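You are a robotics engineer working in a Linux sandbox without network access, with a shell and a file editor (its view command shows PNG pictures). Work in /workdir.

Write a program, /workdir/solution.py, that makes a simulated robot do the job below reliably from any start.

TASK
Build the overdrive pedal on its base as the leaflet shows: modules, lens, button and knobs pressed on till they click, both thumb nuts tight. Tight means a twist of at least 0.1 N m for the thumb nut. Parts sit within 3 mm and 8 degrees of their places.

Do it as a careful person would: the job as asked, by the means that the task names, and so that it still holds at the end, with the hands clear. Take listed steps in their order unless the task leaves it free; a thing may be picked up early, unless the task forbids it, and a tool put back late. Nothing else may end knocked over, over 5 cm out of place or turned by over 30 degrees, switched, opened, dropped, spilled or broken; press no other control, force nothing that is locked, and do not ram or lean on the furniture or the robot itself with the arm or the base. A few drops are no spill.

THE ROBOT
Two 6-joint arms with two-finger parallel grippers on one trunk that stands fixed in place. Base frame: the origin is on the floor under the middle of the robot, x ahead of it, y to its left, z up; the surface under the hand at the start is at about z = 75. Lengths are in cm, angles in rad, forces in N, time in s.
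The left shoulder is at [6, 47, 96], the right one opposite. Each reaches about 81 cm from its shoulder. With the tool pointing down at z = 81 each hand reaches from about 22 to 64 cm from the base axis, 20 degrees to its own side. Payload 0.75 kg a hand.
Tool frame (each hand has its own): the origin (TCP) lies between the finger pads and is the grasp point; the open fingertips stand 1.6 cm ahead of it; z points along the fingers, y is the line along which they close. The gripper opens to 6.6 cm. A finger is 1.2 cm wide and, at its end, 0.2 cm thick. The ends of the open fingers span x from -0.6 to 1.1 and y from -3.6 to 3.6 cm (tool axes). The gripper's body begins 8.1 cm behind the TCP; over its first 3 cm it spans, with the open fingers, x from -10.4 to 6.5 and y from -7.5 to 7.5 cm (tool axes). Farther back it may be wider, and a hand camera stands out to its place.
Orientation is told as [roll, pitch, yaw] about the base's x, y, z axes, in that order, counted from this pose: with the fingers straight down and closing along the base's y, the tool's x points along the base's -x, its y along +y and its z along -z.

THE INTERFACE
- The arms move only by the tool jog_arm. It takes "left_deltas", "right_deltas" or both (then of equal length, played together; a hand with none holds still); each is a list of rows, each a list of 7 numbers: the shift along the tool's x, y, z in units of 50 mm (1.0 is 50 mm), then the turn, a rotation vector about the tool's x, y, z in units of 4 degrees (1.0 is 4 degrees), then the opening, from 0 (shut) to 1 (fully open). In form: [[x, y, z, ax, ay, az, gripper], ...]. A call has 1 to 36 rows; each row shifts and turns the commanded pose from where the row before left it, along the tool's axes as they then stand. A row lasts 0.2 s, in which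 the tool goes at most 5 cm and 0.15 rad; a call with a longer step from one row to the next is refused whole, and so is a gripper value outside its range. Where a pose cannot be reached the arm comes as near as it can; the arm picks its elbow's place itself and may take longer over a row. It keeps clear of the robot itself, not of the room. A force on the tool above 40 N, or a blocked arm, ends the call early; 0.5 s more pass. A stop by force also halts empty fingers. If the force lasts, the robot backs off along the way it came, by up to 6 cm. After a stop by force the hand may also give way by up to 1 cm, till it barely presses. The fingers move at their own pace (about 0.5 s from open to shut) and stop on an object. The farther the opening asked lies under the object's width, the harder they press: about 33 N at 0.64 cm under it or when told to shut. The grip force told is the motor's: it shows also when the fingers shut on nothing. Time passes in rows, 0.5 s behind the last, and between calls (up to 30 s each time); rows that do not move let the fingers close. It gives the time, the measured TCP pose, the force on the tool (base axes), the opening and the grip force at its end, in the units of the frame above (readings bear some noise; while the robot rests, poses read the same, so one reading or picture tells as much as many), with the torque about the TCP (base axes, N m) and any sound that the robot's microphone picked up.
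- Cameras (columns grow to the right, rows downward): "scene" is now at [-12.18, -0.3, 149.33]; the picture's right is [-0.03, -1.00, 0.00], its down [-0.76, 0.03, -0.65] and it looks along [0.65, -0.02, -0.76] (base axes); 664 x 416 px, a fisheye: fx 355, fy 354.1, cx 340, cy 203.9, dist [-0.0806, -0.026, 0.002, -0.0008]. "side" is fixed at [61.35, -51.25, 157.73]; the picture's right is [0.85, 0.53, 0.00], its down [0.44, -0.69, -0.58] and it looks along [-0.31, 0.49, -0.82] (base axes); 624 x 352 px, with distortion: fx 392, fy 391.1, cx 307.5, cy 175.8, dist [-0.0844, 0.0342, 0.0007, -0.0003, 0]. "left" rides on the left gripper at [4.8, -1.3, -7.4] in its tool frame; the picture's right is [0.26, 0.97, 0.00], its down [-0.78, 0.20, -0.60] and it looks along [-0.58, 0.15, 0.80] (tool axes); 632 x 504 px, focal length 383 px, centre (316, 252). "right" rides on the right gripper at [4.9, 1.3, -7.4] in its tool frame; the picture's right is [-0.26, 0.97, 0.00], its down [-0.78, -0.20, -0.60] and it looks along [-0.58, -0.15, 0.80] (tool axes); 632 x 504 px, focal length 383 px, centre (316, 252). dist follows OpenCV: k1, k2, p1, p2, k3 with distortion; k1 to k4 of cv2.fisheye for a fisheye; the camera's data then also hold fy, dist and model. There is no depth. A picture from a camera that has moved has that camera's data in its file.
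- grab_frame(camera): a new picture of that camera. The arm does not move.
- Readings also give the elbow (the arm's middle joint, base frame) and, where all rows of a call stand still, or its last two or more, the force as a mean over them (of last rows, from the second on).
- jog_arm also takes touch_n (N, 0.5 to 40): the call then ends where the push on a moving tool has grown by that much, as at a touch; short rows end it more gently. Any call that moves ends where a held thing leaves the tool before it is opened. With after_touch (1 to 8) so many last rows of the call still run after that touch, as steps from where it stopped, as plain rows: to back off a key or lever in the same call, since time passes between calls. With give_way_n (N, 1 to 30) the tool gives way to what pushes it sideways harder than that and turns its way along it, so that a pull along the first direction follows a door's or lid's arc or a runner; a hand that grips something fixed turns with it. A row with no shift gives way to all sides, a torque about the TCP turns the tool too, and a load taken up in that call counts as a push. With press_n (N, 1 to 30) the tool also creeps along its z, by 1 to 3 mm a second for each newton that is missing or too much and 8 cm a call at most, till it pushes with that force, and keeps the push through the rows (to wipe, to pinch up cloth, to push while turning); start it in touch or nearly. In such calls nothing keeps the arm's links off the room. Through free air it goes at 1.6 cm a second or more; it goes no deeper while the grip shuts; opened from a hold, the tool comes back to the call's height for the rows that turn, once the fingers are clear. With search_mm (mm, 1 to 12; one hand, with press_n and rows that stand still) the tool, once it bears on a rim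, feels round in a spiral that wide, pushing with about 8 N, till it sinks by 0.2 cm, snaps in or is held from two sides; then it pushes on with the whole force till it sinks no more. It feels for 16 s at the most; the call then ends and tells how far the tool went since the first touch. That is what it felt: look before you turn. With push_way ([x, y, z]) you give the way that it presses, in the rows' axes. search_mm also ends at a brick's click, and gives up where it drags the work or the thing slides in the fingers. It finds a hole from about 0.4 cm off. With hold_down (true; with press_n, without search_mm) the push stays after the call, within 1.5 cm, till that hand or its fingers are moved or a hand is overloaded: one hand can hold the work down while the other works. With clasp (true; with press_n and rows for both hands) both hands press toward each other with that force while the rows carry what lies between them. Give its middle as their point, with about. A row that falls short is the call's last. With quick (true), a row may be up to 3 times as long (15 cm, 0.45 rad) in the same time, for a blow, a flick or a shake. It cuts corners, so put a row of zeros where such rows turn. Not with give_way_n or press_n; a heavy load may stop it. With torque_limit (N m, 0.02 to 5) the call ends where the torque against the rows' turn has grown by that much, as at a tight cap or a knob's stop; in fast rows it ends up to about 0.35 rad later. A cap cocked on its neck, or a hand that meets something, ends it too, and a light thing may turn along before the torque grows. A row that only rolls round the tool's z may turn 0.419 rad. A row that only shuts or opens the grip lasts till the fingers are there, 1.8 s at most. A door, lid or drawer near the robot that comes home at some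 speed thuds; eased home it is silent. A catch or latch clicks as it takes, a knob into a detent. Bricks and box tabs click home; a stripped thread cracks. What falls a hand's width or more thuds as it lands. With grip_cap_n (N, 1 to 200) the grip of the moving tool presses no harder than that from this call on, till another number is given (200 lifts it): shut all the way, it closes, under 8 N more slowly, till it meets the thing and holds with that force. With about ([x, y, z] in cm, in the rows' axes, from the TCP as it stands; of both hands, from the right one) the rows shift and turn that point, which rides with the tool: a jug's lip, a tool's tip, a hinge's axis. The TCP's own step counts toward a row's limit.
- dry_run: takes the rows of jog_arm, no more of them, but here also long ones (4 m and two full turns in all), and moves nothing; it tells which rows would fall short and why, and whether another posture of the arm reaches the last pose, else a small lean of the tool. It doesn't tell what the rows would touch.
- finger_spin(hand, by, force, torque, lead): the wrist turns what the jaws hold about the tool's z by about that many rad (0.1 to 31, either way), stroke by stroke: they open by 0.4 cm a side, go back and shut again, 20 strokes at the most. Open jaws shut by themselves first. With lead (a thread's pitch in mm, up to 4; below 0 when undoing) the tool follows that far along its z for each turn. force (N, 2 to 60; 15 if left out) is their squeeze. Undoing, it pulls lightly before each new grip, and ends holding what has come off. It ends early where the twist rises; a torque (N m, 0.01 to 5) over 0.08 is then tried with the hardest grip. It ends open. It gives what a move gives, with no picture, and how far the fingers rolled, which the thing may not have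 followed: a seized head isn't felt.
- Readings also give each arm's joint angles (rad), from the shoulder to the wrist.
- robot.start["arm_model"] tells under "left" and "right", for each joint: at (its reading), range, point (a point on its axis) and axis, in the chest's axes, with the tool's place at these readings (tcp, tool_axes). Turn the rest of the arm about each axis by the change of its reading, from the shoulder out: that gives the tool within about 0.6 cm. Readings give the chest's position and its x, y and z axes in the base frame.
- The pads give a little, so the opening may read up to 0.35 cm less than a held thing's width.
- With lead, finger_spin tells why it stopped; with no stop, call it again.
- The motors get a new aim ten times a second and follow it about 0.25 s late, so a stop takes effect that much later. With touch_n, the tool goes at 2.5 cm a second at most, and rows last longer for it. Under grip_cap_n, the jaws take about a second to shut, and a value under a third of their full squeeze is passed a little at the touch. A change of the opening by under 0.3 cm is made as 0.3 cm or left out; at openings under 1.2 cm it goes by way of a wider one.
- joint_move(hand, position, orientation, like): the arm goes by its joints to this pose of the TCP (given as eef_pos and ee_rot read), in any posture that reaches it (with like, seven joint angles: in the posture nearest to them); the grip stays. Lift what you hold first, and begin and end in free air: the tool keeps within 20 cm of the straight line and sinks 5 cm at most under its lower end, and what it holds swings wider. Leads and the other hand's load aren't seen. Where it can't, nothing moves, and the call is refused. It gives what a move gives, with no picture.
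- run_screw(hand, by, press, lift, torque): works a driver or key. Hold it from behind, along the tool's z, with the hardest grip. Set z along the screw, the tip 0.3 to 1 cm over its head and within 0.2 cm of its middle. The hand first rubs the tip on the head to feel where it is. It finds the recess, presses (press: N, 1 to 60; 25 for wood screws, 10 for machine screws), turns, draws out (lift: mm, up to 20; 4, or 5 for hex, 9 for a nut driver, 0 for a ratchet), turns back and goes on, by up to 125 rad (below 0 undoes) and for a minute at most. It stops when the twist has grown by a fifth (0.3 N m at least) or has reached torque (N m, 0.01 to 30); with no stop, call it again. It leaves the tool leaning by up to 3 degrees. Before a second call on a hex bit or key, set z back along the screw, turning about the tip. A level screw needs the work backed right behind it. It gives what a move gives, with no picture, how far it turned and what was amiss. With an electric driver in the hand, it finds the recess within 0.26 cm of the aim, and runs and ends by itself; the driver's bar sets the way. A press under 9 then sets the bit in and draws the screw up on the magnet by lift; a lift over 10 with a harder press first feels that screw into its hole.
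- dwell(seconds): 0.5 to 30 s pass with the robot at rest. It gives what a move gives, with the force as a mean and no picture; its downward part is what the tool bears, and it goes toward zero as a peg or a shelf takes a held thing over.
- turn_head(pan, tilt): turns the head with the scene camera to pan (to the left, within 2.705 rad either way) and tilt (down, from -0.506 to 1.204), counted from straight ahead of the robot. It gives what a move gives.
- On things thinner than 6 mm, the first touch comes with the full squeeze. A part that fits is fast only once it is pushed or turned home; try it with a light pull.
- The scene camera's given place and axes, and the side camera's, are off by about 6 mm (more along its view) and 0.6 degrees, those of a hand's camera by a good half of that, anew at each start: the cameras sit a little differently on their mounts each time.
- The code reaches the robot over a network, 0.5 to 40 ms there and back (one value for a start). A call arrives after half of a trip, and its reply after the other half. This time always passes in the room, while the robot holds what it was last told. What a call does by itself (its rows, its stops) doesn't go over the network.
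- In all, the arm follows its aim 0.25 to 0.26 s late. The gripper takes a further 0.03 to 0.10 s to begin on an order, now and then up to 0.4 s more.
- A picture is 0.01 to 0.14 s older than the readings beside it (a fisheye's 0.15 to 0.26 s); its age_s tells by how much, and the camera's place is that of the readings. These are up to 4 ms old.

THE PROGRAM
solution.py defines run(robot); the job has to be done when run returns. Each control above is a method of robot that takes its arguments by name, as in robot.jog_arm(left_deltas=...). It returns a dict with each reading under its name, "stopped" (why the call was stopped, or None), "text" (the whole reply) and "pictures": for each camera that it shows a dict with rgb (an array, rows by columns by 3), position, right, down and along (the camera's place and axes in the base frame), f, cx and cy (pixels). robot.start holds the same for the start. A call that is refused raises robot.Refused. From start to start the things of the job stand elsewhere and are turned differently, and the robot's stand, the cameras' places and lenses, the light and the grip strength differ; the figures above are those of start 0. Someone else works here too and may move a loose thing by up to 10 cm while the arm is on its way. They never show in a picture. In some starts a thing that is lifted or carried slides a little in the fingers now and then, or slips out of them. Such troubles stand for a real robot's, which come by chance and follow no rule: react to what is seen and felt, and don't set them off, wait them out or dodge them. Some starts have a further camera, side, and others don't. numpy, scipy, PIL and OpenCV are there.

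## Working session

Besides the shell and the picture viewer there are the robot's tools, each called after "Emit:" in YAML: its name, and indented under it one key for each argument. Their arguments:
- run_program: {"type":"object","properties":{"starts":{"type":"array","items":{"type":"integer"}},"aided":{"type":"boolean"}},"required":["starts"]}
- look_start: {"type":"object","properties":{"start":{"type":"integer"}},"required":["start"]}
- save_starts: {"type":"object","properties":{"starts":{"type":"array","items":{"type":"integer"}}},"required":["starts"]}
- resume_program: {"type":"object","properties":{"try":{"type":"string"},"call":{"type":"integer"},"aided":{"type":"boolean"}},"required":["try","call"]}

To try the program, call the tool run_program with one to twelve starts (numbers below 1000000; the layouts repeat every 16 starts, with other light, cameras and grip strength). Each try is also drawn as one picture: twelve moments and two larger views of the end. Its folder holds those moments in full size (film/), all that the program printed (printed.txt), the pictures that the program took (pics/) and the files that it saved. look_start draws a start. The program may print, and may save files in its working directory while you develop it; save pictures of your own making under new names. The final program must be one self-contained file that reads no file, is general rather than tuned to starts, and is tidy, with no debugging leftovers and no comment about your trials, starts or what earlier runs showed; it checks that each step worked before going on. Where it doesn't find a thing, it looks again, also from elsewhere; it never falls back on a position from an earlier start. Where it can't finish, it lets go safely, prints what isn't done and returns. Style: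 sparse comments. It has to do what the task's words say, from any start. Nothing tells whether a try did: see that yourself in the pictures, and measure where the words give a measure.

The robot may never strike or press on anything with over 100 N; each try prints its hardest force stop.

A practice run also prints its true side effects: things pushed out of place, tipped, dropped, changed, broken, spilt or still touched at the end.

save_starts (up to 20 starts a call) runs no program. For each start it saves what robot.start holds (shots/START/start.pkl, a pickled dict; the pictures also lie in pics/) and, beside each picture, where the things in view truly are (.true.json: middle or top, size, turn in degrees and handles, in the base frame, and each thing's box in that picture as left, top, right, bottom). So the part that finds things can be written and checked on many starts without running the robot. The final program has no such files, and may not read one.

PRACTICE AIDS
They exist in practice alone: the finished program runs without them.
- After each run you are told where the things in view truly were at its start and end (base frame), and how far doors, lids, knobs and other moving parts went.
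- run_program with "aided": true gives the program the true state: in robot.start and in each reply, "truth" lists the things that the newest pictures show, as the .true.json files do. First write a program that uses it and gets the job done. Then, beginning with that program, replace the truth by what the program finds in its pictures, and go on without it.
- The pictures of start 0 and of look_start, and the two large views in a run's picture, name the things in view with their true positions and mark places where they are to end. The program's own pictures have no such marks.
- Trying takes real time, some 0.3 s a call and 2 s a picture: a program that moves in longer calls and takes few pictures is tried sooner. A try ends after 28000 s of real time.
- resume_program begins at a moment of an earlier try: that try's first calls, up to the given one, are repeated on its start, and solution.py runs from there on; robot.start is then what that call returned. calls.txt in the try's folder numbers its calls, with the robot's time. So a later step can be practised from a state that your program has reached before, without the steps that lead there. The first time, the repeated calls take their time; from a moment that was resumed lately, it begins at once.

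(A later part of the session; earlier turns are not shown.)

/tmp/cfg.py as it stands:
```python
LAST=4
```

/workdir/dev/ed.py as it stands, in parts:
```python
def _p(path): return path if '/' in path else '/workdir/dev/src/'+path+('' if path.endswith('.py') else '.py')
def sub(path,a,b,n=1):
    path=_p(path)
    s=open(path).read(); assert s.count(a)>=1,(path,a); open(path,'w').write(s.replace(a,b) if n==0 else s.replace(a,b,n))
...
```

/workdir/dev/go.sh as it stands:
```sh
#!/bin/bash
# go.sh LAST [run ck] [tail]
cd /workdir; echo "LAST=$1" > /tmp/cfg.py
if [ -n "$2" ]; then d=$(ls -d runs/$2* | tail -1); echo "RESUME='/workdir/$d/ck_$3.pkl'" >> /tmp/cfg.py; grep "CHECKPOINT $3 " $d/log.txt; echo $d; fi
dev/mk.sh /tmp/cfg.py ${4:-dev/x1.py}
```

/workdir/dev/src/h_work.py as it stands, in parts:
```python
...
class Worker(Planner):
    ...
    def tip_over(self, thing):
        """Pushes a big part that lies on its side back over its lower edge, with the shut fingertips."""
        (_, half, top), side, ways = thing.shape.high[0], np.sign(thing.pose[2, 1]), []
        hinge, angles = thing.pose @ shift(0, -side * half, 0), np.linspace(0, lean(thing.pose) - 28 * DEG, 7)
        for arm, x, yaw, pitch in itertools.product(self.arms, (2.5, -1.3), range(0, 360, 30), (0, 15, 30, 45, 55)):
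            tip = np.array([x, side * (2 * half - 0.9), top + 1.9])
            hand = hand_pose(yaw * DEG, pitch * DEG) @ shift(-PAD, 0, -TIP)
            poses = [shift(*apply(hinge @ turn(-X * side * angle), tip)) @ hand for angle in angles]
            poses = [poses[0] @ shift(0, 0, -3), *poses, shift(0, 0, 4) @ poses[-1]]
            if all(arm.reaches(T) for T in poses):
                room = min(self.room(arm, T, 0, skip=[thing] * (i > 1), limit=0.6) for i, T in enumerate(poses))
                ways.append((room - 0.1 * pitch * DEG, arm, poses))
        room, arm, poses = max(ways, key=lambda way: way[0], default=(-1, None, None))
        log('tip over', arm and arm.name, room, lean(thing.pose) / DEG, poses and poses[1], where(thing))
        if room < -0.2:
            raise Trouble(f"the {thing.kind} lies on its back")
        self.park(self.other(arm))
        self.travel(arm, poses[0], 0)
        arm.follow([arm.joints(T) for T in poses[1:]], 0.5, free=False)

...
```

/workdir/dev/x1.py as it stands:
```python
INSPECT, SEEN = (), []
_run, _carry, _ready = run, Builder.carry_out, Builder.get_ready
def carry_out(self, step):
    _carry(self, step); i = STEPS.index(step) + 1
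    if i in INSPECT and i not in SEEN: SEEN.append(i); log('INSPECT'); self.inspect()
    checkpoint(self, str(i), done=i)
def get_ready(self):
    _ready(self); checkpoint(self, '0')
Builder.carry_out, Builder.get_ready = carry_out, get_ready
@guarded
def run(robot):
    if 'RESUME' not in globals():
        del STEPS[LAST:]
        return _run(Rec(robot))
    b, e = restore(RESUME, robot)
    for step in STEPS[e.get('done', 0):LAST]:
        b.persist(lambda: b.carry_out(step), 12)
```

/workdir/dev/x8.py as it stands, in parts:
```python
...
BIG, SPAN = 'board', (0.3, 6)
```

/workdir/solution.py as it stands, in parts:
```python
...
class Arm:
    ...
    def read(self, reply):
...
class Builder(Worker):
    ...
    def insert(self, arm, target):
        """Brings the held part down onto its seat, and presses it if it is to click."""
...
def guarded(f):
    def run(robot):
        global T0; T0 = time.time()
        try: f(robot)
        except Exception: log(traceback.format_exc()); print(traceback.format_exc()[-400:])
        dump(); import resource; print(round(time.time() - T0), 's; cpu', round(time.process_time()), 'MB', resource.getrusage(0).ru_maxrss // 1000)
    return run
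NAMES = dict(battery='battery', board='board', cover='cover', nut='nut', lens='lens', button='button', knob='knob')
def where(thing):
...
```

```bash
cd /workdir; cat dev/src/e_bench.py
```

```text
# ---------------------------------------------------------------- the bench: what stands where, and moving among it

# views of the pedal for the calibration: the hand's yaw and pitch, its distance, and the aim along the pedal
STATIONS = [(0, 10, 31, 0), (45, 20, 24, 0), (90, 5, 22, 2), (130, 0, 26, 0), (60, 40, 17, -3), (20, 30, 19, 3),
            (0, 0, 16, 5), (-45, 0, 24, 2), (-90, 0, 20, 3), (75, 15, 15, 5), (30, -15, 27, 0)]


class Thing:
    def __init__(self, kind, pose, shape=None):
        self.kind, self.pose, self.shape = kind, pose, (shape or SHAPES[kind]).pack()
        self.sort, self.step = KINDS.get(kind), None

    @property
    def centre(self):
        return apply(self.pose, self.shape.middle)

    @property
    def corners(self):
        return apply(self.pose, np.vstack(self.shape.corners))

    def holds(self, point, margin):
        return self.shape.distance(apply(inv(self.pose), point[None]), 1) < margin


def apart(a, A, b, B, limit):
    """The distance between two posed shapes, if under limit."""
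    a.pack(), b.pack()
    if norm(apply(A, a.middle) - apply(B, b.middle)) > a.radius + b.radius + max(limit, 0):
        return limit
    T = inv(B) @ A
    return a.distance(apply(inv(T), b.points), b.distance(apply(T, a.points), limit))


class Bench:
    def __init__(self, robot):
        self.robot = robot
        self.arms = [Arm(robot, "left"), Arm(robot, "right")]
        self.base, self.calibration, self.things = None, None, []
        self.mat, self.wall, self.step = None, np.inf, None
        self.trying, self.failed = None, []     # the hand pose being worked toward, and those that led to trouble

    def other(self, arm):
        return self.arms[arm is self.arms[0]]

    def nearest(self, thing):
        return min(self.arms, key=lambda arm: norm(arm.shoulder - thing.centre))

    def level(self, height):
        return (self.base.pose[2, 3] if self.base else 77) + height

    def place_of(self, step):
        return self.base.pose @ shift(step.x, 0, step.z - KINDS[step.kind].foot)

    def room(self, arm, T, width, load=(), skip=(), limit=1.5, enough=-0.2):
        """The least gap between the loaded hand at T and what is on the bench, or the first one under enough."""
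        pieces = arm.pieces(T, width) + [(shape, T @ hold) for shape, hold in load]
        other = self.other(arm)
        things = [(t.shape, t.pose) for t in self.things if t.pose is not None and t not in skip
                  and t not in (arm.held, other.held) and norm(t.centre - T[:3, 3]) < t.shape.radius + 26]
        floor = self.level(TABLE if self.mat else MAT)
        for shape, pose in pieces:
            corners = apply(pose, np.vstack(shape.corners))
            limit = min(limit, corners[:, 2].min() - floor, self.wall - corners[:, 0].max())
            for obstacle, place in things:
                limit = apart(shape, pose, obstacle, place, limit)
            if limit < enough:
                return limit
        return limit

    def between(self, arm, T, width, load=()):
        """What is left of the gap that an arm at T should keep from the other arm."""
        other = self.other(arm)
        there = other.tool()
        if norm(there[:3, 3] - T[:3, 3]) > 50:
            return 2
        theirs, bones, mine = other.pieces(there, other.width), other.bones(other.q), arm.bones(arm.rough_joints(T))
        if other.held:
            theirs.append((other.held.shape, there @ other.hold))
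        gaps = [norm(mine[:, None] - bones, axis=2).min() - 12, theirs[0][0].distance(apply(inv(there), mine), 10) - 8]
        for shape, pose in arm.pieces(T, width) + [(shape, T @ hold) for shape, hold in load]:
            gaps.append(shape.distance(apply(inv(pose), bones), 10) - 8)
            gaps += [apart(shape, pose, b, B, 5) - 3 for b, B in theirs]
        return min(gaps)

    def raised(self, arm, T, height):
        """The pose lifted to a height, and drawn in toward the shoulder as far as the reach asks."""
        T = shift(0, 0, max(0, height - T[2, 3])) @ T
        inward = unit((arm.shoulder - T[:3, 3]) * (1, 1, 0))
        for _ in range(20):
            if arm.stretch(T) > 59.2:
                T = shift(*inward * 0.5) @ T
        return T

    def way_out(self, arm, T, width, load):
        """Poses that lead straight back from T till the hand and its load are clear of the things behind the mat."""
        axis = (T @ arm.hold)[:3, 0] * (1, 1, 0) if arm.held and arm.held.sort.big else X
        back = 0.3 * Z - (axis * np.sign(axis[0]) if abs(axis[0]) > 0.5 else X)
        others, way = [t for t in self.things if "clutter" not in t.kind], [T]
        while len(way) < 12 and self.room(arm, way[-1], width, load, others) < (1 if len(way) > 1 else 0):
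            way.append(shift(*2 * back) @ way[-1])
        return way

    def route(self, arm, T, width, margin=1.0):
        """Joint angles that lead to T with room all the way, or None."""
        load = [(arm.held.shape, arm.hold)] if arm.held else []
        least = min(self.between(arm, arm.tool(), width, load) - 0.3, 0)
        if self.between(arm, T, width, load) < 0:
            return None
        zones = [t for t in self.things if "clutter" in t.kind]
        out, into = (self.way_out(arm, P, width, load) for P in (arm.tool(), T))
        ends = [(way[0][:3, 3], self.room(arm, way[0], width, load, zones if way[1:] else (), enough=-9) - 0.1)
                for way in (out, into)]

        def needed(P):
            reach = [(room, norm(P[:3, 3] - end)) for end, room in ends]
            return min(margin, *(min(room + 0.7 * d, max(room, -0.1) + 0.12 * d) for room, d in reach))

        def free(path, skip=()):
            for a, b in zip(path, path[1:]):
                n = int(norm((b - a) * (55, 50, 35, 20, 20, 12)) / 1.5) + 1
                for t in np.random.default_rng(0).permutation(n):
                    P = arm.tool(a + (b - a) * (t + 0.5) / n)
                    need = needed(P)
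                    if self.room(arm, P, width, load, skip, 1.0, need) < need:
                        return False
                    if self.between(arm, P, width, load) < least:
                        return False
            return True

        def detours():
            yield []
            here, there = out[-1], into[-1]
            low = max(min(here[2, 3], there[2, 3]), self.level(3))
            for back, rise in itertools.product((0, 7, 14), (1.5, 4, 7, 10, 14, 19)):
                first, last = (self.raised(arm, P, low + rise) for P in (here, there))
                aside = [shift(-back, arm.side * back / 2, 0) @ P for P in (first, last) if back]
                start, end = (nudge(P, gap(P, top) * min(2 / rise, 0.5)) for P, top in ((here, first), (there, last)))
                yield [arm.joints(P) for P in (start, first, *aside, last, end)]

        head, tail = [arm.q] + [arm.joints(P) for P in out[1:]], [arm.joints(P) for P in into[::-1]]
        if free(head, zones) and free(tail, zones):
            return next((head[1:] + way + tail for way in detours() if free(head[-1:] + way + tail[:1])), None)
        return None

    def travel(self, arm, T, opening=None):
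        opening = arm.opening if opening is None else opening
        width = arm.width if arm.held else max(opening, arm.width)
        path = self.route(arm, T, width)
        if path is None and self.park(self.other(arm)):
            path = self.route(arm, T, width)
        path = path or self.route(arm, T, width, 0.4) or self.route(arm, T, width, 0.1)
        if path is None:
            raise Trouble(f"no free way for the {arm.name} arm")
        arm.opening = opening
        if norm(arm.tool()[:3, 3] - T[:3, 3]) > 6:
            arm.trim, arm.anchored = np.eye(4), False
            path[-1] = arm.joints(T)
        if arm.follow(path, 2.5 if arm.held else 3.5):
            raise Trouble(f"the {arm.name} arm was stopped on its way")

    def park(self, arm):
        """Takes an arm out of the other's way; tells whether it moved."""
        T = shift(31, arm.side * 40, self.level(20)) @ hand_pose(-arm.side * 0.3)
        if norm(arm.tool()[:3, 3] - T[:3, 3]) < 3:
            return False
        path = self.route(arm, T, arm.width) or self.route(arm, T, arm.width, 0.3)
        if path:
            arm.follow(path)
        return bool(path)

    def viewpoint(self, arm, target, distance, orientation, ray=17 * DEG):
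        """The tool's pose that puts the target in the clear part of the picture."""
        eye = arm.mount[:3, 3]
        spot = eye + distance * unit(np.array([-np.tan(ray), -eye[1] / distance, 1]))
        return shift(*target) @ orientation @ shift(*-spot)

    def look(self, arm, picture=None):
        picture = picture or self.robot.grab_frame(camera=arm.name)["pictures"][arm.name]
        tool, other = arm.tool(), self.other(arm)
        back = inv(tool @ arm.mount)
        screens = [(shape, back @ T, 0.1 if self.calibration else 0.5) for shape, T in arm.pieces(tool, arm.width)[1:]]
        screens += [(shape, back @ T, 0.25) for shape, T in other.pieces(other.tool(), other.width)]
        centre = np.array([picture["cx"], picture["cy"]]) - 0.5
        return View(picture["rgb"], picture["f"], centre, tool @ arm.mount, screens, arm.balance)

    # -- calibration

    def find_base(self):
        """Looks over the bench till one of the hands sees the base plate."""
        spots = [(x, y, yaw) for yaw in (0, 0.7) for x, y in ((33, 8), (33, 22), (42, 10), (26, 5))]
        for (x, y, yaw), arm in itertools.product(spots, self.arms):
            self.park(self.other(arm))
            self.travel(arm, shift(x, arm.side * y, self.level(24)) @ hand_pose(-arm.side * yaw), 6.6)
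            view = self.look(arm)
            tint = mat_tint(view.rgb)
            view.balance = view.balance if tint is None else tint
            guesses = []
            for centre, area in view.blobs("blue", 40):
                p = view.on_plane(centre, self.level(-0.7))
                if 0.3 < area / (2 * view.f / norm(p - view.pose[:3, 3])) ** 2 < 2:
                    guesses += [view.scan(BASE, shift(*p) @ turn(Z * a) @ shift(-SWITCH, 0, 0), 8)
                                for a in np.arange(0, 360, 5) * DEG]
            if guesses:
                T = max(guesses, key=lambda guess: guess[0])[1]
                sigma = [1.5] * 3 + [0.06] * 3
                fit = Fit([(view, BASE)], lambda d: [inv(view.pose) @ nudge(T, d)], sigma, (10, 6, 4, 3))
                if fit.support[0] > 0.6 and fit.seen[0] > 100:
                    self.base = Thing("base", T, BASE)
                    self.things.append(self.base)
                    self.wall = T[0, 3] + 13
                    return arm
        raise Trouble("the base plate was not found")

    def fit_mount(self, arm, shots):
        """Finds where the camera sits on the gripper, from the fingers' edges in (view, opening) pairs."""
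        bare = [(View(v.rgb, v.f, v.centre, None, [], arm.balance), w) for v, w in shots]
        terms = [(view, FINGERS[s]) for view, _ in bare for s in (1, -1)]
        sigma = np.array([0.25, 0.25, 0.35, 0.007, 0.007, 0.007])

        def place(x):
            back = inv(arm.mount @ twist(x))
            return [back @ shift(0, s * w / 2, 0) for _, w in bare for s in (1, -1)]

        traces = [Trace(view, shape, T) for (view, shape), T in zip(terms, place(np.zeros(6)))]
        shades = [np.log(trace.view.map("smooth").mean(2) + 10) for trace in traces]

        def contrast(x, d):
            total = 0
            for trace, shade, T in zip(traces, shades, place(x)):
                uv, n = trace.view.pixel(apply(T, trace.points[trace.rim])), trace.normal[trace.rim] * d
                total += np.minimum(np.diff(sample(shade, np.stack([uv - n, uv + n])), axis=0), 0.6).sum()
            return total

        x = np.zeros(6)
        for d in (14, 8, 4, 2):
            best = contrast(x, d)
            for _, step in itertools.product(range(4), np.vstack([np.eye(6)[:3], -np.eye(6)[:3]]) * d * 0.012):
                while (score := contrast(x + step, d)) > best:
                    x, best = x + step, score
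        fit = Fit(terms, place, sigma, (5, 3, 3), x)
        if np.mean(fit.support) < 0.5:
            raise Trouble(f"the {arm.name} fingers were not made out")
        arm.mount = arm.mount @ twist(fit.x)
        log('mount', arm.name, fit.x, np.round(fit.support, 2), arm.balance)

    def in_way(self, view, but):
        """The parts that may hide others in a view."""
        back = inv(view.pose)
        return [(t.shape, back @ t.pose, 0.05) for t in self.things if t not in but and t.sort and t.pose is not None]

    def leads(self, view, doubt):
        """The likeliest ways in which a view may be off, in units of the doubt, when that is large."""
        small, corners, leads = view.cut((0, 0), view.size, 2), BASE.points[::len(BASE.points) // 12], []
        pedal = inv(view.pose) @ self.base.pose
        for x in np.random.default_rng(0).normal(size=(30, 6)):
            for radius in (60, 6):
                _, score, _, spot = cv2.minMaxLoc(small.match(BASE, self.base.pose @ twist(doubt @ x), radius))
                J = slope(lambda y: small.pixel(apply(pedal @ twist(doubt @ y), corners)).ravel(), x)[1] / 3
                miss = np.tile(np.subtract(spot, radius) / 3, len(corners))
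                x = x + np.linalg.solve(J.T @ J + np.eye(6), J.T @ miss - x)
            leads.append((score - 0.003 * x @ x, x))
        return [x for _, x in sorted(leads, key=lambda lead: -lead[0])[:6]]

    def anchor(self, arm, view, learn=True):
        """Corrects a view's pose, and the arm's, by what is fixed to the pedal; the calibration learns from it."""
        fixed = self.fixed()
        doubt = np.linalg.cholesky(self.calibration.doubt(arm))
        pedal = inv(view.pose) @ self.base.pose
        blur = norm(doubt[:3], axis=1).max() * view.f / norm(pedal[:3, 3])
        inner = [inv(self.base.pose) @ t.pose for t in fixed]

        def attempt(x):
            return Fit([(view, t.shape) for t in fixed], lambda y: [pedal @ twist(doubt @ y) @ T for T in inner],
                       np.ones(6), (10, 6, 4, 3) if blur > 4 else (8, 4, 3), x, lambda v: self.in_way(v, fixed))

        fit, unsure = attempt(None), blur > 4 and len(fixed) == 1
        if unsure and fit.merit < 0.78 and sum(fit.seen) > 60:
            fit = max([fit] + [attempt(x) for x in self.leads(view, doubt)], key=lambda fit: fit.merit)
            fit = max(fit, attempt(fit.x), key=lambda fit: fit.merit)
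        self.last = fit  # dev
        if sum(fit.seen) < 60 or fit.merit < (0.62 if unsure else 0.5):
            return False
        seen = pedal @ twist(doubt @ fit.x)
        if learn:
            self.calibration.add(arm, seen, inv(doubt).T @ fit.info @ inv(doubt))
            move = self.calibration.pedal() @ inv(self.base.pose)
            for thing in self.things:
                thing.pose = None if thing.pose is None else move @ thing.pose
        view.pose, view.doubt = self.base.pose @ inv(seen), 0.05
        self.trim(arm, view.pose)
        return True

    def trim(self, arm, camera):
        arm.trim, arm.anchored = camera @ inv(arm.tool(errors=arm.errors) @ arm.mount), True
        arm.read(arm.reply)

    def fixed(self):
        """What is fitted to the pedal and serves as a landmark."""
        return [t for t in self.things if t is self.base or t.step and (t.sort.big or t.step.z >= COVER_TOP)]

    def calibrate(self):
        first = self.find_base()
        self.calibration, views = Calibration(self.arms, self.base.pose), []
        for arm in (first, self.other(first)):
            self.park(self.other(arm))
            shots = []
            for opening in (2.4, 4.2, 6.6):
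                self.travel(arm, shift(31 + opening / 2, arm.side * 20, self.level(17)) @ hand_pose(0, -0.2), opening)
                arm.grip(opening)
                shots.append((self.look(arm), arm.width))
            tints_seen = [t for t in (mat_tint(view.rgb) for view, _ in shots) if t is not None]
            arm.balance = np.median(tints_seen, axis=0) if tints_seen else arm.balance
            self.fit_mount(arm, shots)
            taken = []
            for yaw, pitch, distance, along in STATIONS:
                target = self.base.pose[:3, 3] + Y * arm.side * along
                view = self.glance(arm, target, distance, hand_pose(-arm.side * yaw * DEG, pitch * DEG))
                taken += [(view, inv(self.base.pose) @ view.pose)] if view and view.anchored else []
            if len(taken) < 6:
                raise Trouble(f"the {arm.name} camera could not be calibrated")
            views += taken
        for view, pose in views:
            view.pose = self.base.pose @ pose
        return [view for view, _ in views]

    def glance(self, arm, target, distance, orientation, ray=25 * DEG):
        """A view of the target from about this way, or None."""
        outward = unit((target - arm.shoulder) * (1, 1, 0))
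        for tilt, more in itertools.product(np.arange(0, 50, 5) * DEG, (0, 3)):
            T = self.viewpoint(arm, target, distance + more, turn(np.cross(outward, Z) * tilt) @ orientation, ray)
            if arm.reaches(T, 57.5) and self.room(arm, T, 6.6, limit=3) >= 2:
                self.travel(arm, T, 6.6)
                view, arm.anchored = self.look(arm), False
                before = view.pose  # dev
                view.anchored = self.anchor(arm, view)
                view.maps.clear()
                log('glance', arm.name, view.anchored, round(tilt / DEG), np.round(self.last.support, 2), np.round(self.last.seen), untwist(inv(inv(before) @ self.base.pose) @ inv(view.pose) @ self.base.pose) * np.repeat((10, 1 / DEG), 3))
                return view
        return None
```

```bash
cd /workdir; sed -i 's/        if room < -0.2:\n            raise/XX/' dev/src/h_work.py; python - <<'EOF'
import sys; sys.path.insert(0,'/workdir/dev')
from ed import *
sub('h_work','if room < -0.2:','if room < -0.1:')
s=open('/workdir/dev/x8.py').read()
s+="import re\nif int(re.findall(r'start(\\d+)', os.getcwd() + 'start1')[0]) % 3: BIG = None\n"
open('/workdir/dev/x9.py','w').write(s)
EOF
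tail -3 dev/x9.py; head -5 runs/045_start105/log.txt; cat dev/mk.sh; dev/go.sh 17 "" "" dev/x9.py; python -c "import ast;ast.parse(open('solution.py').read())"; df -h /workdir | tail -1; du -sh runs
```

```text
BIG, SPAN = 'board', (0.3, 6)
import re
if int(re.findall(r'start(\d+)', os.getcwd() + 'start1')[0]) % 3: BIG = None
[28 c12 p4] mount left [ 0.21 -0.28 -0.37  0.   -0.   -0.  ] [0.86 0.84 0.91 0.91 0.93 0.91] [-0.09 -0.16]
[34 c14 p5] glance left True 0 [0.82] [349.] [-26.21  -3.16 -11.92  -0.39   4.54  -1.08]
[39 c16 p6] glance left True 0 [0.87] [404.] [-2.01 -3.53  0.06 -0.28  0.04 -0.03]
[42 c18 p7] glance left True 0 [0.88] [352.] [-0.99  3.91 -2.53  0.22  0.36  1.01]
[45 c20 p8] glance left True 0 [0.85] [352.] [-1.62  0.46  0.42 -0.01  0.31 -0.01]
#!/bin/bash
cd /workdir; cat dev/src/*.py dev/devhead.py "$@" > solution.py; python -m py_compile solution.py && wc -l solution.py
2432 solution.py
/dev/vda        252G   27G   55G  34% /
26G	runs
```

```bash
cd /workdir; python - <<'EOF'
s=open('/workdir/dev/x8.py').read()
s+="""import re
_n = re.findall(r'start(\\d+)', os.getcwd())
if (int(_n[0]) if _n else zlib.crc32(os.getcwd().encode())) % 3: BIG = None
"""
open('/workdir/dev/x9.py','w').write(s)
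EOF
dev/go.sh 17 "" "" dev/x9.py
```

```text
2433 solution.py
```

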